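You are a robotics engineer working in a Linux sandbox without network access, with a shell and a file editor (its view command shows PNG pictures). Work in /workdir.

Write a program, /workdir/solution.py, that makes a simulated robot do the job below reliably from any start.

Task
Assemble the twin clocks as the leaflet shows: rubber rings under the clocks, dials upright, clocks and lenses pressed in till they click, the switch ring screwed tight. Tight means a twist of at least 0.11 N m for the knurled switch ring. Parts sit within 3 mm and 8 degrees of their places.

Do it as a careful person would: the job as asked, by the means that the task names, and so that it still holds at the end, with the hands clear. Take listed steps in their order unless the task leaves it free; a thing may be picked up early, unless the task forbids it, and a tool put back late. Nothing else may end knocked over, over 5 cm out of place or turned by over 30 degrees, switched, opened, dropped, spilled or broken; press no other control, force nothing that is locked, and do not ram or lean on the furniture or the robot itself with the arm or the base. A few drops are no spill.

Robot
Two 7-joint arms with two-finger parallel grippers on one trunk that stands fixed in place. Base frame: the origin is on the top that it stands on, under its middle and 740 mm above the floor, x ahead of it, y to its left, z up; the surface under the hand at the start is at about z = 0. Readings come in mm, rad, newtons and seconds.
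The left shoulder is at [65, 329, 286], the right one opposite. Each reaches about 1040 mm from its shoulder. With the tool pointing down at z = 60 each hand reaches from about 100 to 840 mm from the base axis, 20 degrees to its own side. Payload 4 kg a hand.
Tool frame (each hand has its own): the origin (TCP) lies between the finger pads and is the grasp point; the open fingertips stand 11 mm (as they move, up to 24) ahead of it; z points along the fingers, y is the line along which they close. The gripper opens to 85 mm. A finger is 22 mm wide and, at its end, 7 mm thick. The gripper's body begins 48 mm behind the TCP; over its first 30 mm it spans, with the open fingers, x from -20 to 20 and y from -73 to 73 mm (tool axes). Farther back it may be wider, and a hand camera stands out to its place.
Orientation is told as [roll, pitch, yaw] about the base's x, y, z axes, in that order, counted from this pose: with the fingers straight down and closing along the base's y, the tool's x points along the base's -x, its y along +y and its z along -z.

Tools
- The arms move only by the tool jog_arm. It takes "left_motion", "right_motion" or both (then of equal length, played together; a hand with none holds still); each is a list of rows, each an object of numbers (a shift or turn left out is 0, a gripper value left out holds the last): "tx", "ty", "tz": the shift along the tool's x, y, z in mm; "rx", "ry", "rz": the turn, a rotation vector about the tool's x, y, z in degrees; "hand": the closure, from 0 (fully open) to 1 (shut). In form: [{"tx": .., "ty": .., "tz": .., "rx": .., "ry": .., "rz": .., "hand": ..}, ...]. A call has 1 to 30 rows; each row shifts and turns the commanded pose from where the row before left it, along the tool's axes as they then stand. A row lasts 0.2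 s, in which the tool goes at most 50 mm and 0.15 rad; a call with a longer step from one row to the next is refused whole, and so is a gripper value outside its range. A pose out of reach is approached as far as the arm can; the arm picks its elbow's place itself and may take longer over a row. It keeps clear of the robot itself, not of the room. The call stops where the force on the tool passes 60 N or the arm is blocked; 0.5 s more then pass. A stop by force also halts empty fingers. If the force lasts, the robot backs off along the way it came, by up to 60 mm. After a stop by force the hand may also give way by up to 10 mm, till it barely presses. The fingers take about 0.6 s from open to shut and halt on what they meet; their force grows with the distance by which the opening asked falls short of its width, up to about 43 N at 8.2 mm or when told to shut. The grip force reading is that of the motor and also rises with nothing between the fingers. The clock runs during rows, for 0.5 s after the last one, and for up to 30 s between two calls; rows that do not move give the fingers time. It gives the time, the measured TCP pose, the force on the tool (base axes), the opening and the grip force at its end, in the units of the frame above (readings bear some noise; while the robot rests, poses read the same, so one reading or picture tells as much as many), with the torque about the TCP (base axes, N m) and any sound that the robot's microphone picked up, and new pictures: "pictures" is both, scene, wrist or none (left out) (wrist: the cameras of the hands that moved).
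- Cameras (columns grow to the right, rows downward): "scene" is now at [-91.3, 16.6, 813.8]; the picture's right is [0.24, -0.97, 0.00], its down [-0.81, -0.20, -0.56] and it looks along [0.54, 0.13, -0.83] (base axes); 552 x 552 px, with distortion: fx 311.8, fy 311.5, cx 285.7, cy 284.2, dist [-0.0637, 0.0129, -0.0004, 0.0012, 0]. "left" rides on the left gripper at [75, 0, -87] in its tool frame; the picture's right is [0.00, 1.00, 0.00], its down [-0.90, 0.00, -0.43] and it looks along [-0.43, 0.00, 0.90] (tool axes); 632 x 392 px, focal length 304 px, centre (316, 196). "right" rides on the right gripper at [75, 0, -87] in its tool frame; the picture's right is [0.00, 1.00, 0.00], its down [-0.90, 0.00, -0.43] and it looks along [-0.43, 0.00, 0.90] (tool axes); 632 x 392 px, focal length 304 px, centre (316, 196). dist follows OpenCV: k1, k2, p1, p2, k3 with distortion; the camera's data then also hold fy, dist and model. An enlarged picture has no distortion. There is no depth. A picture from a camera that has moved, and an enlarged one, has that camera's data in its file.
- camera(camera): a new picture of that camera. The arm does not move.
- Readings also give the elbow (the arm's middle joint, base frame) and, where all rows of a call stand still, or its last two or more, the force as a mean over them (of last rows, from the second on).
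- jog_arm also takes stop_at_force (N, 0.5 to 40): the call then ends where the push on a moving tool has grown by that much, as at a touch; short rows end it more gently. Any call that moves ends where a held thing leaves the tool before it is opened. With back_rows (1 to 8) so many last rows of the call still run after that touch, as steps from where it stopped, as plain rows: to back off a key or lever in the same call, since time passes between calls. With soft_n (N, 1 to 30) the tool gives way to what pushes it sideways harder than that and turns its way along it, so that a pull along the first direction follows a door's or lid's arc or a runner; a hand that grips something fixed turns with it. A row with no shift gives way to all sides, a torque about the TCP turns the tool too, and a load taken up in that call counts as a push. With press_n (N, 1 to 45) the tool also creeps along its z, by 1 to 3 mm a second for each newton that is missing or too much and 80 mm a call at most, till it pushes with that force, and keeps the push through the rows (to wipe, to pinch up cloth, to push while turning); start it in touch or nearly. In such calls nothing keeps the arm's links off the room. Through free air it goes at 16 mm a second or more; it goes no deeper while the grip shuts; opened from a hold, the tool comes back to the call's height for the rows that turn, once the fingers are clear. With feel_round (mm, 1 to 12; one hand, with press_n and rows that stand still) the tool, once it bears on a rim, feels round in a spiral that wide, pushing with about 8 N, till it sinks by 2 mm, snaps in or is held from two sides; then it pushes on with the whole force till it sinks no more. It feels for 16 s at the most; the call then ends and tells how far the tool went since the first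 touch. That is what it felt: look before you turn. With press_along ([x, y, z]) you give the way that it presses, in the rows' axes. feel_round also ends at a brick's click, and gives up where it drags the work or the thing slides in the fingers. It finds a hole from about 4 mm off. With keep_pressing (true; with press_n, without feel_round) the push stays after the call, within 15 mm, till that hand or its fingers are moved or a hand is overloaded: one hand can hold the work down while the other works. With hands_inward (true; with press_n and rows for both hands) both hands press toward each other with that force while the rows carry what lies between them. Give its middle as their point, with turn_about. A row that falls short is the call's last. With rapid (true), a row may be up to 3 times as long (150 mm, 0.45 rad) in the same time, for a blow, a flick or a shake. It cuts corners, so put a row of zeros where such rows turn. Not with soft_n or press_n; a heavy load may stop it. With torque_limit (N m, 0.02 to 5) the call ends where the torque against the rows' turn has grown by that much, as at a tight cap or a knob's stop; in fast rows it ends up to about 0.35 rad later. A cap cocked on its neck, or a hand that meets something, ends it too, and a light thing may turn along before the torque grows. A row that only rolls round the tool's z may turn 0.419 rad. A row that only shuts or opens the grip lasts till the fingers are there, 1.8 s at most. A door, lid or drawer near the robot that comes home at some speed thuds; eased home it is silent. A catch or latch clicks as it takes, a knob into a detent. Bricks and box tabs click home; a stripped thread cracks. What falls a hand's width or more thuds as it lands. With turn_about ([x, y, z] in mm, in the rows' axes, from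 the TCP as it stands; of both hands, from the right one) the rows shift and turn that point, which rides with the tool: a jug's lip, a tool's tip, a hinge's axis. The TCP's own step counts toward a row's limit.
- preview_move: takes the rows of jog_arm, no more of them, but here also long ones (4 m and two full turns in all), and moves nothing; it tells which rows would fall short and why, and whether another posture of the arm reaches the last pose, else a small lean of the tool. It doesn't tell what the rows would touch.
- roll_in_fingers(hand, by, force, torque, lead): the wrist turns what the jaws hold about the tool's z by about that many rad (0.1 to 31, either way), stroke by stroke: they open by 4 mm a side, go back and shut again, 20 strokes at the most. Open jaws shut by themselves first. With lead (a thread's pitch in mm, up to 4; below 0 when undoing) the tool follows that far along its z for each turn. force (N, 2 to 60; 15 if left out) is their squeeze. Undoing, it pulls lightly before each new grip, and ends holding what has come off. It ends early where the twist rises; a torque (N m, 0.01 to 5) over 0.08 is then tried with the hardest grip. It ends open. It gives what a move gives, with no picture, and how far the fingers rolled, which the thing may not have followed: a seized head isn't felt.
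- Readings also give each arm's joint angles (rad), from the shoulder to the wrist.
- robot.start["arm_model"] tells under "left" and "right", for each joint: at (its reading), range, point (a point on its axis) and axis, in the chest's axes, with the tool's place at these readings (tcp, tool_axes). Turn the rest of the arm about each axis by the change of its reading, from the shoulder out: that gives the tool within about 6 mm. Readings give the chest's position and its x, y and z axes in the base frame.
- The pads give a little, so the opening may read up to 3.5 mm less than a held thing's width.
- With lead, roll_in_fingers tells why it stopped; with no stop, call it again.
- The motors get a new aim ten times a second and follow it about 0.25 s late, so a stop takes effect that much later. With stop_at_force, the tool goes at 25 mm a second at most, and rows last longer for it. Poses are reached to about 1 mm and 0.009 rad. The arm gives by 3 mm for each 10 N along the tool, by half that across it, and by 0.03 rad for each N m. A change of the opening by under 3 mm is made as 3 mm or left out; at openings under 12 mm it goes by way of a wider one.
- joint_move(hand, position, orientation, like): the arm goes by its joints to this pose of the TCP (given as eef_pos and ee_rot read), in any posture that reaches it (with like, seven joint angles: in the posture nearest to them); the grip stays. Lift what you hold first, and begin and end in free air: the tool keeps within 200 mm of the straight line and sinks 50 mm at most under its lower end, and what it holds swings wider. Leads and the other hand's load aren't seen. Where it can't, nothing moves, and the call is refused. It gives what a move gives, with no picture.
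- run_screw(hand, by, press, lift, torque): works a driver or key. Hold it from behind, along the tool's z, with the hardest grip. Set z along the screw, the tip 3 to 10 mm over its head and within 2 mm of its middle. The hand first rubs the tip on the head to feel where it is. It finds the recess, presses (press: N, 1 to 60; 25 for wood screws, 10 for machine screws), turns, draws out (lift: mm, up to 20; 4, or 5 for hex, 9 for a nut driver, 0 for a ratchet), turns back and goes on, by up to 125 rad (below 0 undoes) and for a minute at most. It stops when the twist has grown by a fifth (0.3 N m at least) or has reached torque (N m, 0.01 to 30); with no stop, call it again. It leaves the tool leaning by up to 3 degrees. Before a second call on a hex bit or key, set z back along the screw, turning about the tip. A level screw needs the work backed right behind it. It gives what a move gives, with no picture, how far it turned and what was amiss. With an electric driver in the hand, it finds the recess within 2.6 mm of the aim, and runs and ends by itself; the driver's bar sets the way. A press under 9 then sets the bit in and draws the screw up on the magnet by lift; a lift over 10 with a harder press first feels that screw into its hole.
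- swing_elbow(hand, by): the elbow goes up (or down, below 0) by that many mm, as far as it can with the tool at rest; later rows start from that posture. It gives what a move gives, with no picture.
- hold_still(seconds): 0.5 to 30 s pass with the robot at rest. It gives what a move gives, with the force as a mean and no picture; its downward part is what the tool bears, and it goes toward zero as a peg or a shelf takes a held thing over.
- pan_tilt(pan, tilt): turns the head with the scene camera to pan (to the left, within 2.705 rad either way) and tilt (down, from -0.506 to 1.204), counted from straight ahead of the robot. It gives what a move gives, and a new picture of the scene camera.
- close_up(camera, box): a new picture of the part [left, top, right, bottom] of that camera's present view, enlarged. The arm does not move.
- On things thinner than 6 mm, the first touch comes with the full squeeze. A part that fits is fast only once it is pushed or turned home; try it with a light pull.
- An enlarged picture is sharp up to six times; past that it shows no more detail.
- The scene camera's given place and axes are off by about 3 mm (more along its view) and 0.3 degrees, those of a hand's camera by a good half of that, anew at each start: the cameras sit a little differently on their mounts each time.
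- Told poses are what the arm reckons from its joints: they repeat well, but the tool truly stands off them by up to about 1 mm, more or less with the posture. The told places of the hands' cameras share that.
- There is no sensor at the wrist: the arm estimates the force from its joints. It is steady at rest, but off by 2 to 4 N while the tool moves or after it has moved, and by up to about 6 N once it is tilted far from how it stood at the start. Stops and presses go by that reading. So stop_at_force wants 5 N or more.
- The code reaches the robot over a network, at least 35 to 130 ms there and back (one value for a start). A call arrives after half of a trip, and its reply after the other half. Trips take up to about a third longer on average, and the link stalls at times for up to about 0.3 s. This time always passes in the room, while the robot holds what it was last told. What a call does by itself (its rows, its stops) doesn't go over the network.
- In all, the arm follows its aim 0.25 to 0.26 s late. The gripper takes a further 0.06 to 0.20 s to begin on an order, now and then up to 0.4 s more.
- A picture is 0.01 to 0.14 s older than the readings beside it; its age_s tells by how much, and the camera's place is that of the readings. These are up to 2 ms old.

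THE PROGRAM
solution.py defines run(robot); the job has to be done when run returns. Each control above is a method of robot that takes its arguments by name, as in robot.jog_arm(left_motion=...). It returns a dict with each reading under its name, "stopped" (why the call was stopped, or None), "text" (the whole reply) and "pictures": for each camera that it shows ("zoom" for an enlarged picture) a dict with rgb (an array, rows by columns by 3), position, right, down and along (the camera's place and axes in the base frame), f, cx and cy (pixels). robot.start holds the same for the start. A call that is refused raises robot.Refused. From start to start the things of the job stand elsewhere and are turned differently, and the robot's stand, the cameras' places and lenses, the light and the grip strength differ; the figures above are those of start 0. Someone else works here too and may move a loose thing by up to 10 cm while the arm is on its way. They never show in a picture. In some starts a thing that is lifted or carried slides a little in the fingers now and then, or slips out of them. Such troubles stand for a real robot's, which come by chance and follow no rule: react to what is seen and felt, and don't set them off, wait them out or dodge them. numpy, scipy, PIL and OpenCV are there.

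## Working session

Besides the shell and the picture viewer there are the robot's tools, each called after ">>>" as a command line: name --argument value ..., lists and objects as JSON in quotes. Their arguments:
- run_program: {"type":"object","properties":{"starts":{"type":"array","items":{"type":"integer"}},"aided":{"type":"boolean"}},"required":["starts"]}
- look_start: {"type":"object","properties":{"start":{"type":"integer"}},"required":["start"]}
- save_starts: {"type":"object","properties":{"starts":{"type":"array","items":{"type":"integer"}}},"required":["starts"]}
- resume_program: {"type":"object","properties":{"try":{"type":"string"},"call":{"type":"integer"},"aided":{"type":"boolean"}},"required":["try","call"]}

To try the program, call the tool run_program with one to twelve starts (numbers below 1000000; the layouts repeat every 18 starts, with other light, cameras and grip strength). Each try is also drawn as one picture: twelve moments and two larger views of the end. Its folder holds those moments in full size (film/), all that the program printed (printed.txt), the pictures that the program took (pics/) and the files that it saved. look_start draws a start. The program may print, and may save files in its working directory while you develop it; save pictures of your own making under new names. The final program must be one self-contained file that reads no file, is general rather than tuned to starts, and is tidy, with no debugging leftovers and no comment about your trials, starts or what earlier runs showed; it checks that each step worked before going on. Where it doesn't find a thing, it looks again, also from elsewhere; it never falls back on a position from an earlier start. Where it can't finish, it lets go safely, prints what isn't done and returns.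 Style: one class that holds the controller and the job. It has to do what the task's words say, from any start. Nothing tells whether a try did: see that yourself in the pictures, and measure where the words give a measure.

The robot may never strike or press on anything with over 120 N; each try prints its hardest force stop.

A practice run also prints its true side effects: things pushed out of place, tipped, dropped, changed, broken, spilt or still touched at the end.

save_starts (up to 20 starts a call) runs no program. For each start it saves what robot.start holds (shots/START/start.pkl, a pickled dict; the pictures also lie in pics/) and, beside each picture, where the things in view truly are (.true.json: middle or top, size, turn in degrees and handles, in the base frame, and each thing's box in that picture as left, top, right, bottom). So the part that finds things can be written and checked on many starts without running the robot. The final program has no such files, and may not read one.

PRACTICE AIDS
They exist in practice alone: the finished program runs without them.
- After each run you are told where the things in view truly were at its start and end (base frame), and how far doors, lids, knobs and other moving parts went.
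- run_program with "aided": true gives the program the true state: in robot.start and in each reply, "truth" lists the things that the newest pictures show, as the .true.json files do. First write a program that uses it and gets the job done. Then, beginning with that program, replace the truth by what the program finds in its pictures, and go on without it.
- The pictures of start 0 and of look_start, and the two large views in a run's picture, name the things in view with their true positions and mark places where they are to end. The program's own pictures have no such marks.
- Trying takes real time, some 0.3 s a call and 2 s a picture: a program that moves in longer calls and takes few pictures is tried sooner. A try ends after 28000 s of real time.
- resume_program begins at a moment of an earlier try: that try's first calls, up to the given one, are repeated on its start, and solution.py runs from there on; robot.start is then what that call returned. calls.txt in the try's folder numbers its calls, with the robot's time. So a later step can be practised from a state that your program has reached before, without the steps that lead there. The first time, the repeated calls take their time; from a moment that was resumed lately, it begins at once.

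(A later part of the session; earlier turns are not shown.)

```bash
cd /workdir; cat src/60_grasp.py
```

```text
    # -------------------------------------------------------------- grasping

    @staticmethod
    def grips(name, for_fitting):
        """Ways to hold a part, each with its centre and its axis in the tool's frame."""
        hold, shape = HOLDS[KIND[name]], SHAPES[name]
        band, offsets = np.linspace(*hold.band, 5), {hold.offset, -hold.offset}
        if for_fitting:
            choices = [0], (0,) if shape.bore else (0, -5, 5), [band.mean() - hold.tips]
        else:
            choices = np.arange(-170, 181, 10) * DEG, (0,) if hold.offset else range(-8, 9, 2), (0, 1.5, 3, 5, 7, 10)
        for tilt, aside, depth, offset in itertools.product(*choices, offsets):
            axis, middle = turn([0, 1, 0], tilt) @ -UP, np.array([aside, offset, tip_reach(hold.width) - depth])
            x, _, z = (middle + np.outer(band - band.mean(), axis)).T
            bite = ramp(np.minimum(tip_reach(hold.width) - z, PAD_HALF_WIDTH - np.abs(x)), 0, 5).mean()
            if for_fitting or bite > 0.35 and not (hold.offset and abs(axis[0]) > np.sin(52 * DEG)):
                yield Record(name=name, centre=middle + axis * (shape.height / 2 - band.mean()), axis=axis,
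                             width=hold.width, for_fitting=for_fitting,
                             cost=abs(aside) / 4 if for_fitting else 2 * (1 - bite))
        if KIND[name] != "clock" and not for_fitting:
            for end, aside, depth in itertools.product((1, -1), (0, -2.5, 2.5, -5, 5), (3, 6)):
                yield Record(name=name, centre=np.array([aside, 0, tip_reach(shape.height) - depth + shape.bore]),
                             axis=np.array([0.0, end, 0.0]), width=shape.height, for_fitting=False, cost=2 - depth / 6)

    @staticmethod
    def tool_poses(grip, centre, axis):
        """The positions and rotations of a downward tool, all round a part's axis, that put it at a pose."""
        endwise = abs(grip.axis[1]) > 0.7
        across = np.array([1.0, 0, 0]) if endwise else np.array([0, 1.0, 0])
        across = unit(across - grip.axis * (across @ grip.axis))
        in_tool = np.column_stack([np.cross(across, grip.axis), across, grip.axis])
        spins = np.arctan2(axis[1], axis[0]) + np.arange(0, 360, 5 if endwise else 15)[:, None] * DEG
        rotations = swing(UP, axis) @ Rotation.from_rotvec(spins * UP).as_matrix() @ in_tool.T
        rotations = rotations[rotations[:, 2, 2] < -np.cos(62 * DEG)]
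        return centre - rotations @ grip.centre, rotations

    def ways_to_rest(self, grip, bearings):
        """Tool poses that stand a held part on level ground at the origin; failing that, those that lay it down."""
        shape = SHAPES[grip.name]
        points = np.vstack([self.tool_points(grip.width), self.tool_points(grip.width + 12)])

        def ways(bearing, tilt, fall, cost):
            axis = heading(bearing or 0) * np.sin(tilt * DEG) + UP * np.cos(tilt * DEG)
            positions, rotations = self.tool_poses(grip, -UP * (shape.corners @ swing(UP, axis)[2]).min(), axis)
            gaps = np.maximum(1.4 - positions[:, 2] - (rotations[:, 2] @ points.T).min(1), 0)
            return [Record(bearing=bearing, position=position + gap * UP, rotation=rotation,
                           cost=cost * (1 + abs(axis[2]) / 3) + 0.6 * gap / fall + 1.5 * (1 + rotation[2, 2]))
                    for position, rotation, gap in zip(positions, rotations, gaps) if gap <= fall]

        return ways(None, 0, 1.5, 0) or [way for bearing in bearings for tilt in HOLDS[KIND[grip.name]].lying
                                         for way in ways(bearing, tilt, 5, 4)]

    @staticmethod
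    def wrist_strain(hand, rotation):
        """How near, from 0 to 1, the wrist's last joint is to its ends."""
        yaw = np.arctan2(-rotation[1, 0], -rotation[0, 0])
        return float(ramp(abs(wrap(yaw - SIDE[hand] * 130 * DEG)), 110 * DEG, 170 * DEG))

    def cramp(self, positions, rotation):
        """A cost for bringing the hand's body nearer to an arm's column than the robot allows."""
        body = self.hand_points(25) @ rotation.T + positions[..., None, :]
        distance = min(np.linalg.norm((body - shoulder)[..., :2], axis=-1).min() for shoulder in SHOULDER.values())
        return 4 * ramp(distance, COLUMN_BERTH + 8, COLUMN_BERTH - 4)

    def crowding(self, views, points):
        """The share of some points that lie, for all that the views tell, in a loose thing."""
        taken = np.ones(len(points))
        for view in views:
            if not hasattr(view, "bare"):
                view.bare = (1 - self.shade(view, "taken")) * view.seen
            taken = np.minimum(taken, 1 - sample(view.bare, self.project(view, points)))
        return float((taken * (points[:, 2] < self.height_at(points) + 25)).mean())

    def overhang(self, views, points, spot, radius):
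        """A cost for tool points that reach into a loose clock or hang low over any thing but that at a spot."""
        cost = 0.0
        for clock in self.bulky:
            if np.linalg.norm((clock - spot)[:2]) > 22:
                distances = np.linalg.norm((points - clock)[points[:, 2] < clock[2] + 20, :2], axis=1)
                cost = max(cost, 6 * ramp(distances.min(initial=99), 42, 30))
        ground = np.column_stack([points[:, :2], self.height_at(points) + 8])
        low = (points[:, 2] < CLUTTER_HEIGHT) & (ground[:, 2] < BOARD_TOP + 9)
        low &= np.linalg.norm((points - spot)[:, :2], axis=1) > radius + 25
        return cost + (40 * self.crowding(views, ground[low]) * low.mean() if low.any() else 0)

    def clear_grasps(self, part, for_fitting, heights):
        """For each orientation and opening of the tool, the best grasp that keeps over a map."""
        best = {}
        for grip in self.grips(part.name, for_fitting):
            positions, rotations = self.tool_poses(grip, part.centre, part.axis)
            resting = None
            for spare in (17, 8) if len(positions) else ():
                fingers, body = self.finger_points(grip.width + spare), self.hand_points(grip.width + spare)
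                points = np.vstack([self.finger_points(grip.width), fingers, fingers - 40 * UP, body * [1.1, 1.1, 1]])
                world = points @ rotations.transpose(0, 2, 1) + positions[:, None]
                rooms = (world[..., 2] - self.height_at(world, heights)).min(1)
                if resting is None and rooms.max() > 1.2:
                    resting = min((way.cost for way in self.ways_to_rest(grip, [0])), default=np.inf)
                for position, rotation, room in zip(*(values[rooms > 1.2] for values in (positions, rotations, rooms))):
                    cost = grip.cost + resting + 0.6 * (spare < 17) + 1.5 * (1 + rotation[2, 2] + ramp(room, 4, 0))
                    key = (spare, grip.centre[1], *rotation.round(2).ravel())
                    if cost < (best[key].cost if key in best else np.inf):
                        best[key] = Record(grip=grip, opening=grip.width + spare, cost=cost, position=position,
                                           rotation=rotation, offset=grip.centre[1], stretch=np.zeros(3))
        return best.values()

    def times_failed(self, position, rotation):
        return sum(np.linalg.norm(other - position) < 12 and np.abs(np.diag(turned.T @ rotation))[1:].min() > 0.93
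                   for other, turned in self.failed_tries)

    def grasps(self, part, seat, for_fitting, heights):
        """Grasps of a part with either hand, the best first."""
        found, views = [], part.views + self.overview
        for grasp in self.clear_grasps(part, for_fitting, heights):
            position, rotation = grasp.position, grasp.rotation
            if self.headroom([(position - back * rotation[:, 2], rotation) for back in (0, 100)]) < 0:
                continue
            fingers, body = (points(grasp.opening) @ rotation.T + position
                             for points in (self.finger_points, self.hand_points))
            cost = grasp.cost + 12 * self.crowding(views, fingers)
            cost += self.overhang(views, np.vstack([fingers, body]), part.centre, SHAPES[part.name].size)
            cost += 1.5 * self.times_failed(position, rotation) + self.cramp(position, rotation)
            for hand in HANDS:
                ease = self.ease(hand, position, rotation)
                effort = cost + 1.5 * (1 - ease) + self.wrist_strain(hand, rotation)
                effort += 0.3 * (hand != part.views[0].camera) + 0.02 * (3 - np.trace(self.pose(hand)[1].T @ rotation))
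                if for_fitting:
                    effort += 4 * (self.ease(hand, self.seat_centre(seat)) < 0.05)
                    if part.needle is not None:
                        effort += self.awkwardness(hand, seat, swing(part.needle, self.needle_aim()) @ rotation)
                if ease > 0:
                    found.append(Record(**{**vars(grasp), "hand": hand, "cost": effort}))
        return sorted(found, key=lambda grasp: grasp.cost)

    def hover(self, position, rotation, points, away):
        """The nearest place, some way off a pose, from which the tool can travel."""
        for distance in (60, 75, 95, 120, 150):
            if self.clearance([(position + away * distance, rotation)], points, self.airspace) >= HEADWAY:
                break
        return position + away * distance

    @staticmethod
    def varied(options, count):
        """The first few of some options that differ clearly in the tool's orientation."""
        chosen = []
        for option in options:
            rivals = [other for other in chosen if other.hand == option.hand]
            if all(np.trace(other.rotation.T @ option.rotation) < 2.95 for other in rivals):
                chosen.append(option)
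                yield option
                if len(chosen) == count:
                    return

    def approach(self, options):
        """Brings a hand before the best of some poses that its arm can reach; gives that option, or None."""
        options = list(self.varied(options, 30))
        log("options", len(options), [g.hand[0] + "%.1f" % g.cost for g in options[:4]])
        for insist, batch in ((False, options[:8]), (True, options[:2]), (False, options[8:])):
            for option in sorted(batch, key=lambda option: option.cost + 0.7 * (option.hand != batch[0].hand)):
                hand, position, rotation = option.hand, option.position, option.rotation
                back = -rotation[:, 2]
                start = self.hover(position + 10 * back, rotation, self.tool_points(option.opening), back)
                self.use(hand)
                if abs(self.width(hand) - option.opening) > 2:
                    self.open_to(hand, option.opening)
                self.failed_tries.append((position, rotation))
                then = [(position + share * option.stretch, rotation) for share in (0, 0.6)]
                if self.travel(hand, start, rotation, then, insist):
                    return option
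                self.failed_tries.pop()
        return None

    def confinement(self, point, size, floor):
        """A cost for what would stand round a part at a point: on all sides, and on its two most open ones."""
        around = np.stack([point + circle(0, 0, 0, size + room) for room in (2, 8, 14, 25)])
        blocked = self.height_at(around) > floor + 3
        opposite = blocked[:3].reshape(6, -1).mean(0)
        most_open = np.mean([np.roll(opposite, steps) for steps in range(5)], 0).min()
        return 6 * (blocked.mean() + most_open + (floor < 30) * self.crowding(self.overview, around[3]))

    def raking_tracks(self, part, body):
        """For each direction, the free stretch that brings a part most into the open, with a cost.

        A part that lies on its side may roll off instead of sliding along."""
        floor, hand = body[:, 2].min(), self.hands_for(part.centre)[0]
        core, rolling = body + 0.2 * (part.centre - body), np.cross(UP, part.axis)
        for way in map(heading, np.arange(0, 360, 15) * DEG):
            tracks = []
            for length in RAKE_LENGTHS:
                track = np.outer(np.linspace(0, length, 7), way)
                if (self.height_at(core + track[2:, None]) <= floor + 3).all():
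                    ends = part.centre + [track[-1], rolling * np.clip(track[-1] @ rolling, -20, 20)]
                    cost = sum(self.confinement(end, SHAPES[part.name].size, floor) for end in ends)
                    cost -= (self.ease(hand, ends[0]) + length / 100 + 0.5 * abs(way @ part.axis)
                             + way[0] * (part.centre[0] < OPEN_LANE - 150))
                    tracks.append((cost, way, track))
            if tracks:
                yield min(tracks, key=lambda entry: entry[0])

    def raking_starts(self, body, way, rotation):
        """Where the shut fingers may begin to move a body: behind it, or on its top; each with a cost."""
        tool, tips = self.finger_points(0) @ rotation.T, rotation @ UP * tip_reach(0)
        floor, top, aside = body[:, 2].min(), body[:, 2].max(), np.cross(UP, way)
        middle = (body.min(0) + body.max(0)) / 2
        for shift in (0, -5, 5):
            position = np.r_[(middle + (shift - tips @ aside) * aside)[:2], floor + 3 - tool[:, 2].min()]
            low = (tool + position)[tool[:, 2] + position[2] < top + 2]
            yield abs(shift) / 10, position - way * ((low @ way).max() - (body @ way).min() + 3), False
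        lowest = tool[tool[:, 2] < tool[:, 2].min() + 1].mean(0)
        yield 1.2, np.r_[middle[:2], top - 1] - lowest, True

    def raking_strokes(self, part):
        """Strokes of the shut fingers that draw a part into the open, the best first."""
        body, points = self.body(part), self.tool_points(0) * [1.05, 1.05, 1]
        leans = [np.eye(3)] + [turn(heading(bearing * DEG), lean * DEG)
                               for bearing in range(0, 360, 30) for lean in (18, 32, 44)]
        strokes = []
        for (cost, way, track), lean, quarter in itertools.product(self.raking_tracks(part, body), leans, range(4)):
            rotation = lean @ turn(UP, np.arctan2(way[1], way[0]) + quarter * np.pi / 2) @ TOOL_DOWN
            for extra, position, on_top in self.raking_starts(body, way, rotation):
                room = self.clearance([(position + step, rotation) for step in track], points, self.heights)
                if room > 1.2 and self.headroom([(position + track[-1], rotation)]) > 0:
                    effort = cost + extra + 2 * (1 + rotation[2, 2]) - 0.3 * (quarter % 2)
                    effort += 1.5 * self.times_failed(position, rotation) + self.cramp(position + track, rotation)
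                    strokes += [Record(hand=hand, position=position, rotation=rotation, opening=0, grip=None,
                                       stretch=track[-1], on_top=on_top,
                                       cost=effort - 1.5 * ease + self.wrist_strain(hand, rotation))
                                for hand in HANDS for ease in [self.ease(hand, position, rotation)] if ease > 0]
        return sorted(strokes, key=lambda stroke: stroke.cost)

    def rake(self, part, stroke):
        """From just before a part that no hand can grasp, draws it out of its corner."""
        hand, rotation, way = stroke.hand, stroke.rotation, unit(stroke.stretch)
        log("rake", hand, stroke.position, stroke.stretch, stroke.on_top, rotation[:, 2], rotation[:, 0])
        arrived = self.feel_towards(hand, stroke.position, rotation) < 4
        if arrived and stroke.on_top:
            self.press(hand, 7)
            self.move(hand, self.pose(hand)[0] + stroke.stretch, rotation, 3,
                      press_n=7, press_along=(-UP @ rotation).tolist())
        elif arrived:
            self.feel_towards(hand, self.pose(hand)[0] + stroke.stretch + 3 * way, rotation, 4)
            self.move(hand, self.pose(hand)[0] - 6 * way)
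        log("raked", self.pose(hand)[0])
        self.last_seen[part.name] = part.centre + stroke.stretch * arrived
        self.withdraw(hand)

    def confirm(self, part, hand):
        """The part's pose as the hand that is about to grasp it sees it."""
        shape = SHAPES[part.name]
        view = self.close_up(hand, part.centre, shape.size + 10)
        if abs(part.axis[2]) > 0.99999:
            again = self.refine(part.name, [view], part.centre, part.axis, (2, 2, 0.01, 1e-4, 1e-4))
        else:
            again = self.refine(part.name, part.views + [view], part.centre, part.axis, (2, 2, 2, 0.1, 0.1))
            again = self.settled(again)
        pixels = self.project(view, 0.9 * shape.corners @ swing(UP, again.axis).T + again.centre)
        bare = sample((1 - self.shade(view, "taken")) * view.seen, pixels).mean()
        log("confirm", again.centre - part.centre, again.scores[-1], bare)
        save("confirm", view, self, again)
        if (again.scores[-1].sum() < 0.45 and bare > 0.25) or np.linalg.norm(again.centre - part.centre) > 4:
            raise Setback(f"the {part.name} is no longer where it was")
        return again

    def pick(self, part, grasp):
        """From just before a part, grasps it; tells whether it came up with a light pull."""
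        hand, grip, rotation = grasp.hand, grasp.grip, grasp.rotation
        log("grasp", hand, grip.centre, grip.axis, "tool z", rotation[:, 2], "x", rotation[:, 0], grasp.opening, grasp.cost)
        seen = self.confirm(part, hand)
        position = seen.centre - rotation @ grip.centre
        start = position - rotation[:, 2] * ((position - self.pose(hand)[0]) @ rotation[:, 2])
        self.glide(hand, [(start, rotation)])
        short = self.feel_towards(hand, position, rotation)
        if 2.5 < short < 12:
            self.open_to(hand, grip.width + 4)
            short = self.feel_towards(hand, position, rotation, 3)
        grip.for_fitting &= short <= 2.5
        if short > 6:
            log("down", self.pose(hand)[0] - position, self.state[hand + "_contact_force"])
            self.move(hand, start)
            raise Setback(f"the fingers met something on their way to the {part.name}")
        self.jog(hand, [{"hand": 1.0}])
        log("closed", self.width(hand), self.state[hand + "_finger_force"], self.state[hand + "_contact_force"])
        if abs(self.width(hand) - grip.width) > 3.2:
            self.open_to(hand, grasp.opening)
            self.move(hand, start)
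            raise Setback(f"the fingers did not close on the {part.name}")
        here, turned = self.pose(hand)
        grip.hand, grip.centre, grip.axis = hand, (seen.centre - here) @ turned, seen.axis @ turned
        grip.centre[1] = grasp.offset
        grip.needle = None if part.needle is None else part.needle @ turned
        self.grip = grip
        if self.feel_towards(hand, here + 12 * UP, rotation, 6) > 6:
            self.move(hand, here)
            self.let_go(10)
            return False
        self.failed_tries.clear()
        self.glide(hand, self.line(self.pose(hand), (start + 12 * UP, rotation), 20))
        self.check_grip()
        return True

    def check_grip(self):
        grip = self.grip
        log("width", self.width(grip.hand))
        if abs(self.width(grip.hand) - grip.width) > 3.2:
            raise Setback(f"the {grip.name} has left the fingers")

    def held_pose(self, name, view, centre, axis, rotation):
        """The fit of a held part: about where it was grasped, else slid down, else slid and turned in the pads."""
        frame, down = rotation @ swing(UP, axis @ rotation), swing(UP, axis @ rotation)[2] ** 2

        def best(trials, slack):
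            fits = [self.refine(name, [view], *trial, (*slack, 0.01, 0.03), frame) for trial in trials]
            return max(fits, key=lambda fit: fit.score)

        fit = best([(centre + slide * rotation[:, 2], axis) for slide in (0, -1.5)], (1.5, 0.5, 2))
        lower = best([(centre + slide * rotation[:, 2], axis) for slide in (3, 6, 9)], 0.3 + 2.7 * down)
        log("in hand", (fit.centre - centre) @ rotation, fit.scores.ravel(), "lower", (lower.centre - centre) @ rotation, lower.score)
        if (lower.centre - centre) @ rotation[:, 2] > 2.5 and lower.score > fit.score - 0.06:
            fit = lower
        if KIND[name] == "lens":
            return fit
        places = centre + lattice(np.arange(-5, 5.1, 0.5), [0], np.arange(-3, 8.1, 0.5)) @ rotation.T
        axes = [turn(rotation[:, 1], angle * DEG) @ axis for angle in range(-40, 41, 8)]
        askew = best(self.best_places(name, [view], centre, places, axes, SHAPES[name].size / 40)[:3], (1.5, 0.5, 2))
        log("   askew", (askew.centre - centre) @ rotation, angle_between(askew.axis, axis) / DEG, askew.score)
        return askew if askew.score > fit.score + 0.15 else fit

    def look_in_hand(self):
        """Corrects the held part's pose in the tool's frame by a picture, and notes if it has slid too far."""
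        grip = self.grip
        self.check_grip()
        position, rotation = self.pose(grip.hand)
        centre = position + rotation @ grip.centre
        view = self.close_up(grip.hand, centre, SHAPES[grip.name].size + 12)
        fit = self.held_pose(grip.name, view, centre, rotation @ grip.axis, rotation)
        save("inhand", view, self, fit)
        truly(self, grip.name, centre, rotation)
        if fit.scores[0, 0] < 0.25 or not grip.for_fitting and KIND[grip.name] == "lens":
            grip.for_fitting = False
            return
        grip.centre, grip.axis = (fit.centre - position) @ rotation, fit.axis @ rotation
        grip.for_fitting &= angle_between(grip.axis, -UP) < 10 * DEG and abs(grip.centre[0]) < 8
        if grip.needle is not None:
            needle, clarity, _ = self.read_dial([view], fit)
            log("needle in hand", angle_between(needle @ rotation, grip.needle) / DEG, clarity)
            grip.needle = needle @ rotation if clarity > 0.2 else grip.needle

    def let_go(self, spare):
        """Opens the fingers and draws them back along the tool."""
        hand, grip = self.grip.hand, self.grip
        position, rotation = self.pose(hand)
        self.last_seen[grip.name] = position + rotation @ grip.centre
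        self.open_to(hand, grip.width + spare)
        self.grip = None
        self.withdraw(hand)

    def withdraw(self, hand):
        """Draws a hand back along its fingers; the robot may stop once as a thing leaves them."""
        position, rotation = self.pose(hand)
        points = self.tool_points(self.width(hand), self.holding(hand))
        clear = self.hover(position, rotation, points, -rotation[:, 2])
        if self.move(hand, clear, rotation, 20):
            self.glide(hand, self.line(self.pose(hand), (clear, rotation), 20))

    def free_spots(self, name, tolerance):
        """Bare, level places on the board where a hand can take a part up again, the roomiest first."""
        spots = []
        for spot in self.placed(self.board, lattice(np.arange(-75, 76, 15), np.arange(-245, 246, 15), [BOARD_TOP])):
            room = 0
            for radius in np.arange(0, SHAPES[name].size + 46, 6):
                ring = spot + circle(0, 0, 0, radius, 24)
                off_level = self.height_at(ring) - BOARD_TOP
                if off_level.max() > 0 or self.crowding(self.overview, ring + 4 * UP) > tolerance:
                    break
                if off_level.min() < 0 and radius < SHAPES[name].size + 10:
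                    break
                room = radius - SHAPES[name].size
            room = min([room] + [np.linalg.norm((clock - spot)[:2]) - 45 - SHAPES[name].size for clock in self.bulky])
            ease = max(min(self.ease(hand, spot + 20 * UP), self.ease(hand, np.r_[self.housing[:2], 90]))
                       for hand in HANDS)
            if room > 8 and ease > 0.3:
                spots.append((room / 20 + ease, spot))
        return sorted(spots, key=lambda entry: -entry[0])

    def regrasp_cost(self, spot, bearing, width):
        """How awkward it is to take a part that lies at a spot from the side of its top, so as to stand it up."""
        position, rotation = spot + 25 * UP, turn(UP, bearing) @ turn([0, 1, 0], 45 * DEG) @ TOOL_DOWN
        body = self.hand_points(width + 17)
        ease = max(self.ease(hand, position, rotation) for hand in HANDS)
        ease = min(ease, self.headroom([(position, rotation)]) / 70 - 1,
                   self.clearance([(position, rotation)], body, self.heights) / 10)
        if ease <= 0:
            return np.inf
        return 1.5 * (1 - ease) + self.overhang(self.overview, body @ rotation.T + position, spot, 0)

    def resting_options(self):
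        """Tool poses that set the held part on a free spot, the best first."""
        grip, hand = self.grip, self.grip.hand
        points = self.tool_points(grip.width + 12)
        here, turned = self.pose(hand)
        bearings = np.arange(0, 360, 30) * DEG
        ways = sorted(self.ways_to_rest(grip, bearings), key=lambda way: way.cost)[:48]
        options = []
        for merit, spot in (self.free_spots(grip.name, 0.05) or self.free_spots(grip.name, 0.6))[:60]:
            onward = {bearing: 0 if bearing is None else self.regrasp_cost(spot, bearing, grip.width)
                      for bearing in {way.bearing for way in ways}}
            for way in ways:
                position, rotation = spot + way.position, way.rotation
                ease = self.ease(hand, position, rotation)
                if (ease > 0 and self.clearance([(position, rotation)], points, self.heights) > 1.2
                        and self.headroom([(position - 70 * rotation[:, 2], rotation)]) > 0):
                    cost = (way.cost + min(onward[way.bearing], 9) - merit - 1.5 * ease
                            + np.linalg.norm(position - here) / 400 + 0.15 * (3 - np.trace(turned.T @ rotation))
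                            + self.wrist_strain(hand, rotation)
                            + self.overhang(self.overview, points @ rotation.T + position, spot, 0))
                    options.append(Record(hand=hand, position=position, rotation=rotation, cost=cost))
        return sorted(options, key=lambda option: option.cost)

    def set_down(self):
        """Stands the held part on a free spot, or else lays it there so that it can be stood up next."""
        grip, hand = self.grip, self.grip.hand
        options = list(self.varied(self.resting_options(), 24))
        for insist, batch in ((False, options), (True, options[:3])):
            for option in batch:
                position, rotation = option.position, option.rotation
                above = self.hover(position, rotation, self.tool_points(grip.width, grip), UP)
                then = [(position, rotation), (position - 70 * rotation[:, 2], rotation)]
                if self.travel(hand, above, rotation, then, insist):
                    log("set down at", option.position, "tool z", rotation[:, 2], "axis", rotation @ grip.axis)
                    self.check_grip()
                    self.glide(hand, self.line((above, rotation), (position + 18 * UP, rotation), 20))
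                    self.feel_towards(hand, position - 0.5 * UP, rotation, 3)
                    log("landed", self.pose(hand)[0] - position)
                    self.let_go(12)
                    if grip.name == "switch ring":
                        self.ring_top = 0.3 * rotation @ grip.axis
                    return
        raise Setback(f"there is no place in reach to set the {grip.name} down")
```

```bash
cd /workdir; cat src/70_job.py
```

```text
    # --------------------------------------------------------------- fitting

    def seat_centre(self, seat, foot=None):
        height = (seat.foot if foot is None else foot) + SHAPES[seat.part].height / 2
        return self.placed(self.housing, [*seat.at, height])

    @staticmethod
    def beneath(seat):
        return [other for other in SEATS[:SEATS.index(seat)] if other.at == seat.at]

    def needle_aim(self):
        return heading(self.housing[2] + NEEDLE_AT_REST)

    def fitting_rotation(self, near):
        """The tool's orientation, close to a given one, that holds the part upright and a dial the right way up."""
        grip = self.grip
        rotation = swing(near @ grip.axis, UP) @ near
        if grip.needle is not None:
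            needle = rotation @ grip.needle
            rotation = turn(UP, np.arctan2(*self.needle_aim()[1::-1]) - np.arctan2(*needle[1::-1])) @ rotation
        return rotation

    def tool_over(self, seat, foot, rotation):
        return self.seat_centre(seat, foot) - rotation @ self.grip.centre

    def foot_height(self):
        position, rotation = self.pose(self.grip.hand)
        return (position + rotation @ self.grip.centre)[2] - SHAPES[self.grip.name].height / 2

    def awkwardness(self, hand, seat, rotation):
        """A cost for fitting with the tool so turned: the wrist near its ends, or the part over the recesses."""
        waiting = self.seat_centre(seat) - SIGHTING_OFFSET * rotation[:, 0] - self.placed(self.housing, [*RECESS, 0])
        return 2 * self.wrist_strain(hand, rotation) + ramp(np.linalg.norm(waiting[:2]), 90, 30)

    def carry_to(self, seat):
        """Carries the held part to where the hand's camera looks down on its seat; tells whether that is in reach."""
        hand = self.grip.hand
        level = max(top[0, 2] for top in self.fixtures()) + HEADWAY + 12
        turns = (0, 30, -30, 60, -60, 90, -90, 135, -135, 180) if self.grip.needle is None else (0,)
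        options = [(self.fitting_rotation(turn(UP, angle * DEG) @ self.pose(hand)[1]), angle) for angle in turns]
        options.sort(key=lambda option: self.awkwardness(hand, seat, option[0]) + abs(option[1]) / 400)
        for insist, batch in ((False, options), (True, options[:1])):
            for rotation, _ in batch:
                above, home = (self.tool_over(seat, foot, rotation) for foot in (level, seat.foot))
                then = [(above, rotation), (home, rotation)]
                if self.travel(hand, above - SIGHTING_OFFSET * rotation[:, 0], rotation, then, insist):
                    return True
        return False

    def sight_seat(self, seat):
        """Measures the housing past the held part."""
        hand = self.grip.hand
        position, rotation = self.pose(hand)
        view = self.close_up(hand, self.seat_centre(seat, seat.mouth), 70)
        view = self.masked(view, [self.load_points(self.grip) @ rotation.T + position])
        place, quality = self.track_housing([view], 15, np.arange(-9, 10, 1.5) * DEG, (4, 3, 2.5, 2, 1.5, 1, 1), 0.4)
        log("sight seat", (place - self.housing) * [1, 1, 57.3], quality)
        save("seat", view, self, (housing_model(self.fitted), place))
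        for other in self.beneath(seat):
            centre = self.placed(place, [*other.at, self.seat_centre(other)[2]])
            log("beneath", self.likeness(other.part, [view], centre, UP))
            if self.likeness(other.part, [view], centre, UP)[0, 1] < -0.1:
                self.fitted.remove(other)
                raise Setback(f"the {other.label} is gone")
        if quality < 0.4:
            raise Setback("the housing is not where it was")
        self.housing = place

    def press(self, hand, force, **options):
        """Presses straight down."""
        down = (self.pose(hand)[1].T @ -UP).tolist()
        self.jog(hand, [{}] * 10, press_n=force, press_along=down, **options)
        log("press", force, options, self.pose(hand)[0], np.array(self.state[hand + "_ee_rot"]) / DEG, self.state[hand + "_contact_force"], brief(self.state))

    def enter(self, seat):
        """Lowers the held part into the mouth of its seat, feeling for it if it does not slip in.

        If a clock will not go in, the ring beneath it has to be looked at again."""
        hand, kind = self.grip.hand, KIND[seat.part]
        rotation = self.fitting_rotation(self.pose(hand)[1])
        level = self.foot_height()
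        above, near = ((self.tool_over(seat, foot, rotation), rotation) for foot in (level, seat.mouth + 8))
        self.glide(hand, self.line(self.pose(hand), above, 20) + self.line(above, near, 15))
        inside = max(seat.foot + 3, seat.mouth - 20) if kind == "clock" else seat.mouth - 5
        self.check_grip()
        self.begun.add(seat.label)
        self.clicked = False
        self.feel_towards(hand, self.tool_over(seat, inside, rotation), rotation, 3)
        log("enter foot", self.foot_height(), inside, np.array(self.state[hand + "_ee_rot"]) / DEG, self.state[hand + "_contact_force"], brief(self.state))
        if self.foot_height() > inside + 2.2:
            self.press(hand, 10, feel_round=4)
            log("felt foot", self.foot_height())
        if self.foot_height() > (CUP_LEDGE if kind == "clock" else seat.mouth) - 2:
            self.grip.for_fitting = False
            self.fitted = [other for other in self.fitted if other not in self.beneath(seat)]
            raise Setback(f"the {seat.label} does not go in")

    def lower_onto(self, seat, hand, height, start):
        """Brings the empty, upright tool down over a seat."""
        rotation = swing(self.pose(hand)[1][:, 2], -UP) @ self.pose(hand)[1]
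        position = np.r_[self.seat_centre(seat)[:2], height]
        if not self.travel(hand, position + start * UP, rotation, [(position, rotation)]):
            raise Setback(f"the {seat.label} is out of reach")
        self.feel_towards(hand, position, rotation)

    def push_home(self, seat, hand):
        """Presses on the top of a lens or on the bezel of a clock with the fingertips; tells whether it clicked."""
        width = 44 if KIND[seat.part] == "clock" else 0
        self.clicked = False
        self.open_to(hand, width)
        self.lower_onto(seat, hand, seat.foot + SHAPES[seat.part].height + tip_reach(width) + 2, 30)
        self.press(hand, 34)
        self.withdraw(hand)
        return self.clicked

    def tighten(self, hand):
        """Screws the switch ring down; tells whether the twist rose to the torque.

        A ring that only spins is that much likelier to lie upside down."""
        for _ in range(3):
            self.state = self.robot.roll_in_fingers(hand=hand, by=10, force=30, lead=THREAD_PITCH,
                                                    torque=TIGHTENING_TORQUE)
            log("roll", self.pose(hand)[0], brief(self.state))
            if self.state["stopped"]:
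                break
        tight = "rose to the torque" in self.state["text"]
        if not tight:
            self.ring_top = self.ring_top - UP
        self.open_to(hand, 44)
        self.withdraw(hand)
        return tight

    def square_dial(self):
        """Takes a last look at a clock in its cup, as it may have turned in the fingers, and sets its dial upright."""
        self.look_in_hand()
        position, rotation = self.pose(self.grip.hand)
        error = self.dial_error(rotation @ self.grip.needle)
        log("square", error / DEG)
        if abs(error) > 1.5 * DEG:
            self.move(self.grip.hand, position, turn(UP, -error) @ rotation)

    def fasten(self, seat):
        hand, kind = self.grip.hand, KIND[seat.part]
        self.enter(seat)
        if kind == "clock":
            self.square_dial()
        if not self.clicked:
            self.press(hand, HOLDS[kind].force)
        log("pressed foot", self.foot_height(), seat.foot)
        if kind == "switch ring":
            self.grip = None
            fast = self.tighten(hand)
        else:
            self.let_go(10)
            fast = self.clicked or kind == "rubber ring" or self.push_home(seat, hand)
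        if fast:
            self.fastened.add(seat.label)

    def dial_error(self, needle):
        return wrap(np.arctan2(*needle[1::-1]) - self.housing[2] - NEEDLE_AT_REST)

    def inspect(self, seat, hands):
        """Looks at a seat from two sides; tells whether its part is on it as it should be."""
        centre, kind = self.seat_centre(seat), KIND[seat.part]
        views = self.two_views(centre, SHAPES[seat.part].size + 14, hands)
        if not views:
            raise Setback(f"the {seat.label} can not be looked at")
        part = self.refine(seat.part, views, centre, UP, (2, 2, 2, 0.06, 0.06))
        for view in views: save("inspect", view, self, part)  # DEBUG
        truly(self, seat.part, centre, np.eye(3))
        miss, tilt = part.centre - centre, angle_between(part.axis, UP)
        log("sits?", seat.label, miss, tilt / DEG, part.scores.ravel())
        if kind == "clock":
            needle, clarity, _ = self.read_dial(views, part)
            log("dial error", self.dial_error(needle) / DEG, clarity)
            if clarity > 0.1 and abs(self.dial_error(needle)) > 7 * DEG:
                return False
        if kind == "rubber ring" and part.scores[:, 0].mean() < 0.7:
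            return False
        depth, lean = (2.5, 4 * DEG) if SHAPES[seat.part].bore else (4.5, 8 * DEG)
        return self.plausible(part) and np.linalg.norm(miss[:2]) < 3.5 and abs(miss[2]) < depth and tilt < lean

    def finish_in_place(self, seat, part):
        """Fastens a part that is on its seat already; tells whether that was what it needed."""
        hand, kind = part.views[0].camera, KIND[seat.part]
        miss = part.centre - self.seat_centre(seat)
        if np.linalg.norm(miss[:2]) > 3.5 or miss[2] > 5 or not self.upright(part):
            return False
        if kind == "rubber ring":
            return self.inspect(seat, [hand])
        if kind == "clock" and abs(self.dial_error(part.needle)) > 6.5 * DEG:
            return False
        if seat.label in self.fastened:
            return True
        if kind == "switch ring":
            self.open_to(hand, 44)
            self.lower_onto(seat, hand, part.centre[2] - 3 + tip_reach(31), 30)
            return self.tighten(hand)
        return self.push_home(seat, hand)

    def ways_to_fetch(self, seat, part):
        """Lists of options to get at a part, the most promising first; failures bring others to the front."""
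        failures = sum(np.linalg.norm(position - part.centre) < 60 for position, _ in self.failed_tries)
        if failures % 3 == 2:
            yield self.raking_strokes(part)
        yield self.grasps(part, seat, True, self.heights)
        yield self.grasps(part, seat, False, self.heights)
        if failures % 3 == 0:
            yield self.raking_strokes(part)
        yield self.grasps(part, seat, False, cv2.erode(self.heights, np.ones((3, 3), np.uint8)) - 4)
        yield self.raking_strokes(part)

    def fetch(self, seat, part):
        """Takes a part up, or else gets it to where it can be taken up next time."""
        self.begun.discard(seat.label)
        self.fastened.discard(seat.label)
        self.last_seen[part.name] = part.centre
        self.past_overviews.append(self.overview)
        option = next(filter(None, map(self.approach, self.ways_to_fetch(seat, part))), None)
        if not option:
            self.dead_ends = [part.centre]
            raise Setback(f"the {part.name} lies where no hand can get at it")
        if not option.grip:
            self.rake(part, option)
        elif not self.pick(part, option) and seat.part != "switch ring":
            self.fastened.add(seat.label)

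    def advance(self, seat):
        """One round towards filling a seat; tells whether it is filled."""
        self.survey()
        if not self.grip:
            part = self.find(seat)
            if self.finish_in_place(seat, part):
                return True
            self.fetch(seat, part)
        if not self.grip:
            return False
        hand = self.grip.hand
        if self.grip.for_fitting and self.grip.name == seat.part and self.carry_to(seat):
            self.sight_seat(seat)
            self.look_in_hand()
            if self.grip.for_fitting:
                self.fasten(seat)
                if seat.label not in self.fastened or not self.inspect(seat, [hand, *HANDS]):
                    raise Setback(f"the {seat.label} is not home")
                return True
        else:
            self.look_in_hand()
        self.set_down()
        return False

    def recover(self):
        """After a setback: notes a part that is lost, and lifts both hands clear."""
        grip = self.grip
        if grip:
            self.state = self.robot.hold_still(seconds=1.5)
            log("recover width", self.width(grip.hand), self.pose(grip.hand)[0], brief(self.state))
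            if abs(self.width(grip.hand) - grip.width) > 3.2:
                position, rotation = self.pose(grip.hand)
                below = position + rotation @ grip.centre
                self.last_seen[grip.name] = np.r_[below[:2], self.height_at(below) + SHAPES[grip.name].height / 2]
                self.open_to(grip.hand, grip.width + 15)
                self.grip = None
        for hand in HANDS:
            points = self.tool_points(self.width(hand), self.holding(hand))
            if self.clearance([self.pose(hand)], points, self.airspace) < 3 * HEADWAY:
                self.withdraw(hand)

    def attempt(self, step, *arguments):
        """Runs a step and gives its result; after a setback it gets the hands clear and gives None."""
        try:
            return step(*arguments)
        except (Setback, self.robot.Refused, ValueError, cv2.error) as setback:
            log(f"Setback: {setback}", trace(setback))
            if step != self.recover:
                self.hindrances.update({seat.label: str(setback) for seat in self.in_work})
                self.attempt(self.recover)
        return None

    def let_down(self):
        """Lowers what is still held till it touches, beside the work, and lets go of it."""
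        hand = self.grip.hand
        self.park(hand)
        position, rotation = self.pose(hand)
        self.feel_towards(hand, np.r_[position[:2], 20], rotation)
        self.let_go(12)

    def next_seat(self, rounds):
        """The first seat in the leaflet's order that is open and still worth a try."""
        for seat in SEATS:
            ready = all(other in self.fitted for other in self.beneath(seat))
            if seat not in self.fitted and ready and rounds.count(seat) < ROUNDS_PER_SEAT:
                return seat
        return None

    def fill_seats(self):
        rounds = []
        self.hindrances.clear()
        while (seat := self.next_seat(rounds)) and self.state["clock"] < TIME_ALLOWED:
            rounds.append(seat)
            self.in_work = [seat]
            log("-----", seat.label, self.state["clock"])
            if self.attempt(self.advance, seat):
                self.fitted.append(seat)
                self.last_seen.pop(seat.part, None)

    def assemble(self):
        """Fills the seats one by one, then puts down what is still held and takes both hands clear."""
        if any(self.attempt(self.learn_bench, *outlook) for outlook in FIRST_LOOKS):
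            self.fill_seats()
        self.in_work = []
        for step in (self.set_down, self.let_down):
            if self.grip:
                self.attempt(step)
        for hand in HANDS:
            self.attempt(self.park, hand)
        missing = [seat.label for seat in SEATS if seat not in self.fitted]
        for label in missing:
            print(f"Not done: the {label}. Last hindrance: {self.hindrances.get(label, 'none')}.")
        if not missing:
            print("The twin clocks are assembled.")


def run(robot):
    ClockAssembler(robot).assemble()
```

```bash
cd /workdir; cat src/40_bench.py src/45_survey.py; diff src_v53/55_search.py src/55_search.py; diff -rq src_v53 src; cat src/00_head.py; grep -n "SHAPES\s*=" -A14 src/06_models.py; grep -n "HOLDS\s*=" -A10 src/*.py
```

```text
    # ----------------------------------------------------------------- bench

    @staticmethod
    def placed(place, points):
        """Points of a thing that stands flat at (x, y, heading), in the room."""
        return np.asarray(points, float) @ cv2.Rodrigues(UP * place[2])[0].T + [place[0], place[1], 0]

    def spot_flat(self, views, model, around, span, headings, grain):
        """The best (x, y, heading) for a flat-standing thing near a point, with its score."""
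        points = model.edges[0]
        anchor = np.r_[around[:2], points[:, 2].mean()]
        size = np.linalg.norm(points[:, :2], axis=1).max() + span + 20
        steps = np.arange(-span, span + 1, grain)
        places = anchor + lattice(steps, steps, [0])
        scores = np.zeros((len(headings), len(places)))
        for view in views:
            view = self.redrawn(view, anchor, size, grain, -UP)
            features = self.features(view, model.shades, 1.2)
            for row, angle in zip(scores, headings):
                place = (*anchor[:2], angle)
                edges = (self.placed(place, points), self.placed((0, 0, angle), model.edges[1]), 1.5)
                patches = [(self.placed(place, patch), shares) for patch, shares in model.patches]
                row += self.votes(view, features, self.pattern(view, edges, patches), anchor, places) / len(views)
        row, column = np.unravel_index(scores.argmax(), scores.shape)
        return np.r_[places[column, :2], headings[row]], float(scores.max())

    def fit_flat(self, views, model, place, reaches, grain, slack=(5, 5, 0.1), mount_slack=(1e-4,) * 6):
        """Refines a flat-standing thing's place, and with it the mount of the camera that took the views."""
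        camera, (points, tangents) = views[0].camera, model.edges
        anchor = np.r_[place[:2], points[:, 2].mean()]
        size = np.linalg.norm(points[:, :2], axis=1).max() * 1.2 + 10

        def edges_for(view, values, _):
            turned = self.placed((0, 0, values[2]), tangents)
            return self.remount(view, values[3:]), self.placed(values, points), turned, None

        values, quality = self.fit_edges([self.redrawn(view, anchor, size, grain) for view in views], edges_for,
                                         np.r_[place, self.mount[camera]], reaches, np.r_[slack, mount_slack])
        self.mount[camera] = values[3:]
        for view in views:
            self.remount(view, values[3:])
        return values[:3], quality

    def fixtures(self):
        """Outlines, at their tops, of the housing with what is fitted to it."""
        fitted = [circle(*seat.at, seat.foot + SHAPES[seat.part].height, SHAPES[seat.part].radius)
                  for seat in self.fitted]
        return [self.placed(self.housing, block) for block in HOUSING_BLOCKS + fitted]

    def draw_maps(self):
        """The heights of what stands fixed, and those that a travelling hand keeps above."""
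        def raised(heights, tops):
            for top in tops:
                cells = ((top[:, :2] - MAP_ORIGIN) / MAP_CELL * 16).round().astype(np.int32)[:, ::-1]
                layer = cv2.fillConvexPoly(np.zeros_like(heights), cv2.convexHull(cells.copy()), top[0, 2], shift=4)
                heights = np.maximum(heights, layer)
            return heights

        slope = np.tan(LEAFLET_LEAN)
        bench = [self.placed(self.board, top) for top in (rectangle(-110, 110, -280, 280, BOARD_TOP), LENS_HOLDER)]
        bench += [self.placed(self.leaflet, rectangle(z * slope - 3, 180, -214, 214, z)) for z in range(4, 272, 4)]
        bench = raised(np.zeros(MAP_SHAPE, np.float32), bench + self.fixtures())
        margin = cv2.getStructuringElement(cv2.MORPH_ELLIPSE, (9, 9))
        self.heights = raised(bench, ROBOT_BLOCKS)
        self.airspace = np.maximum(cv2.dilate(self.heights, None), cv2.dilate(bench, margin)).clip(CLUTTER_HEIGHT)

    def blocking(self, on_housing, leaflet_margin=0):
        """Bodies in whose outlines no part is looked for; a margin at the leaflet's foot may be left open."""
        blocks = ROBOT_BLOCKS + ([] if on_housing else self.fixtures())
        bodies = [np.vstack([np.minimum(top, [np.inf, np.inf, 300]), top * [1, 1, 0]]) for top in blocks]
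        return bodies + [self.placed(self.leaflet, on_leaflet(rectangle(leaflet_margin, 297, -212, 212, 0)))]

    def grounded(self, view, pixel, lift):
        """The point that shows at a pixel, if it is so far over the map."""
        ray = self.on_level(view, pixel, np.arange(135.0, 0, -2)[:, None])
        return ray[np.argmax(ray[:, 2] <= np.minimum(self.height_at(ray), CUP_RIM) + lift)]

    def sightings(self, view, sign, on_housing):
        """Points where a view shows a sign of a part, each with how well it does."""
        shade, band, lacking, lift, _ = sign
        grain, middle = 1.5, np.array(view.image.shape[1::-1]) / 2
        middle = self.on_level(view, middle, BOARD_TOP + lift)
        top = self.redrawn(self.masked(view, self.blocking(on_housing)), middle, 400, grain, -UP)

        def share(name, inner, outer):
            steps = np.arange(-round(outer / grain), round(outer / grain) + 1) * grain
            radii = np.hypot(steps, steps[:, None])
            kernel = ((radii >= inner) & (radii <= outer)).astype(np.float32)
            has, seen = (cv2.filter2D(image, -1, kernel / kernel.sum())
                         for image in (self.shade(top, name) * top.seen, top.seen))
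            return has / np.maximum(seen, 0.6), seen

        score = share(shade, *band)[0]
        for has, seen in (share(shade if on_housing else "taken", *other) for other in lacking):
            score -= 0.7 * has + 0.3 * (1 - seen)
        peaks = (score >= cv2.dilate(score, np.ones((17, 17), np.uint8))) & (score > 0.12)
        found = []
        for row, column in zip(*np.nonzero(peaks)):
            point = self.grounded(top, (column, row), lift)
            if ((BENCH_AREA[0] < point[:2]) & (point[:2] < BENCH_AREA[1])).all():
                darkness = sample(self.shade(top, "dim"), self.project(top, point + circle(0, 0, 8, 10))).mean()
                found.append(Record(point=point, score=float(score[row, column]), darkness=darkness))
        return found

98,101c98,101
<     def changes(self, name, near):
<         """Points where something has turned up since a part was last taken: on the ground, and propped higher."""
<         shape, points = SHAPES[name], []
<         for before, now in zip(self.earlier_overview, self.overview):
---
>     def changes(self, name, near, earlier, on_housing):
>         """Points where something has turned up since an earlier overview: on the ground, and propped higher."""
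>         shape, points, blocking = SHAPES[name], [], self.blocking(on_housing, leaflet_margin=110)
>         for before, now in zip(earlier, self.overview):
103c103
<             new = (change > 0.2) * self.shade(now, "taken") * self.masked(now, self.blocking(True)).seen > 0.5
---
>             new = (change > 0.2) * self.shade(now, "taken") * self.masked(now, blocking).seen > 0.5
114a115,124
>     def blind_spots(self, name, near):
>         """Points where the housing would hide much of a part from the head, the nearest to some place first."""
>         steps = np.arange(-135, 136, 30)
>         ground = self.placed(self.housing, lattice(steps, steps, [0]))
>         ground[:, 2] = self.height_at(ground)
>         eyes = ground + 200 * unit(self.head_view.position * [1, 1, 0.6] - ground)
>         hidden = [point + SHAPES[name].size / 2 * UP for point, eye in zip(ground, eyes)
>                   if point[2] < 30 and not self.in_sight(eye, point, 12)]
>         return sorted(hidden, key=lambda point: np.linalg.norm(point - near))
> 
124c134
<             yield from self.changes(name, last)
---
>             yield from self.changes(name, last, self.past_overviews[-1], on_housing=True)
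128a139,140
>         if self.past_overviews:
>             yield from self.changes(name, home, self.past_overviews[0], on_housing=False)
133a146
>         yield from self.blind_spots(name, home if last is None else last)
Files src_v53/08_class.py and src/08_class.py differ
Files src_v53/45_survey.py and src/45_survey.py differ
Files src_v53/55_search.py and src/55_search.py differ
Files src_v53/70_job.py and src/70_job.py differ
Files src_v53/90_debug.py and src/90_debug.py differ
"""Assembles the twin clocks: lamp lenses, switch ring, rubber rings, clocks.

Lengths are in mm and angles in radians. A pose is a position with a rotation
matrix; a part's pose is its middle with the direction of its axis.
"""
import itertools
from types import SimpleNamespace as Record

import cv2
import numpy as np
from scipy.spatial.transform import Rotation

DEG = np.pi / 180
UP = np.array([0.0, 0.0, 1.0])
HANDS = ("left", "right")
SIDE = {"left": 1, "right": -1}

# The robot.
TOOL_DOWN = np.diag([-1.0, 1.0, -1.0])
FULL_OPENING = 85.3
TIP_REACH = ([0, 17, 34, 51, 68, 85.3], [24.1, 24.4, 23.2, 20.8, 16.7, 10.9])
PAD_HALF_WIDTH = 11.0
FINGER_THICKNESS = {0: 8.0, 8: 9.0, 18: 10.0, 30: 11.0}
CAMERA_AT = np.array([75.0, 0.0, -87.0])
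CAMERA_PITCH = 25.46 * DEG
CAMERA_AXES = np.array([[0, -np.cos(CAMERA_PITCH), -np.sin(CAMERA_PITCH)],
                        [1, 0, 0],
                        [0, -np.sin(CAMERA_PITCH), np.cos(CAMERA_PITCH)]])
CAMERA_FOCAL, CAMERA_SIZE = 304.0, np.array([632, 392])
UPPER_ARM, FOREARM, WRIST_TO_TCP = 421.0, 314.0, 310.0
SHOULDER = {hand: np.array([62.0, 330.0 * side, 286.0]) for hand, side in SIDE.items()}
COLUMN_RADIUS, COLUMN_BERTH = 47.5, 57.0
PARKING = {hand: np.array([350.0, 560.0 * side, 180.0]) for hand, side in SIDE.items()}
OPEN_LANE = 340.0
SHELF_FRONT, SHELF_UNDERSIDE, WALL_BEHIND_BOARD, WRIST_RADIUS = 440.0, 580.0, 410.0, 60.0

# The map of heights that moves are checked against.
MAP_ORIGIN, MAP_CELL, MAP_SHAPE = np.array([-200.0, -800.0]), 2.0, (550, 800)
BENCH_AREA = np.array([[-40.0, -500.0], [640.0, 660.0]])
CLUTTER_HEIGHT, HEADWAY = 70.0, 10.0
BOARD_TOP = 18.0
WOOD, MAT = np.array([180.0, 165.0, 139.0]), np.array([102.0, 132.0, 117.0])
LEAFLET_LEAN = 27 * DEG
65:SHAPES = {
66-    **{name: solid(LENS_FOOT + [(name.split()[0], LENS_DOME)]) for name in HOLES},
67-    "switch ring": solid([("chrome", [(15.2, 0), (15.6, 0.7), (15.6, 9.3), (15.2, 10)])], bore=10.6,
68-                         marks=[(15.1, 0), (15.1, 10)]),
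69-    "rubber ring": solid([("dark", [(28, 0), (29.5, 1), (29.5, 10), (28, 11)])], bore=24.7),
70-    **{name: CLOCK for name in CUPS},
71-}
72-
73-KIND = {name: name.split()[1] if name in HOLES or name in CUPS else name for name in SHAPES}
74-
75-# What shows a part from afar: a shade, the band of radii that has it, the bands that are bare,
76-# how high that is, and the score that is worth a closer look.
77-STEM_SIGN = ("colourless", (0, 7), [(15, 20)], 12, 0.8)
78-SIGNS = {
79-    **{name: [(name.split()[0], (0, 6), [(16, 22)], 15, 0.15), STEM_SIGN] for name in HOLES},
src/06_models.py:88:HOLDS = {
src/06_models.py-89-    "lens": Record(width=17.6, offset=0, band=(10, 19), tips=12, force=25, lying=(70, 90, 110)),
src/06_models.py-90-    "switch ring": Record(width=31, offset=0, band=(1, 9), tips=2, force=8, lying=(80, 90)),
src/06_models.py-91-    "rubber ring": Record(width=6.7, offset=26, band=(1, 10), tips=6, force=8, lying=(60, 70)),
src/06_models.py-92-    "clock": Record(width=56, offset=0, band=(34, 45), tips=36, force=28, lying=(70, 90, 110)),
src/06_models.py-93-}
src/06_models.py-94-NEEDLE_AT_REST = 135 * DEG
src/06_models.py-95-TIGHTENING_TORQUE, THREAD_PITCH = 0.2, 1.0
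src/06_models.py-96-BETWEEN_BORE_AND_CHAMFER = 11.2
src/06_models.py-97-RAKE_LENGTHS = (60, 30, 20, 10)
src/06_models.py-98-SKIRTING_RADIUS, SIGHTING_OFFSET = 140.0, 50.0
```

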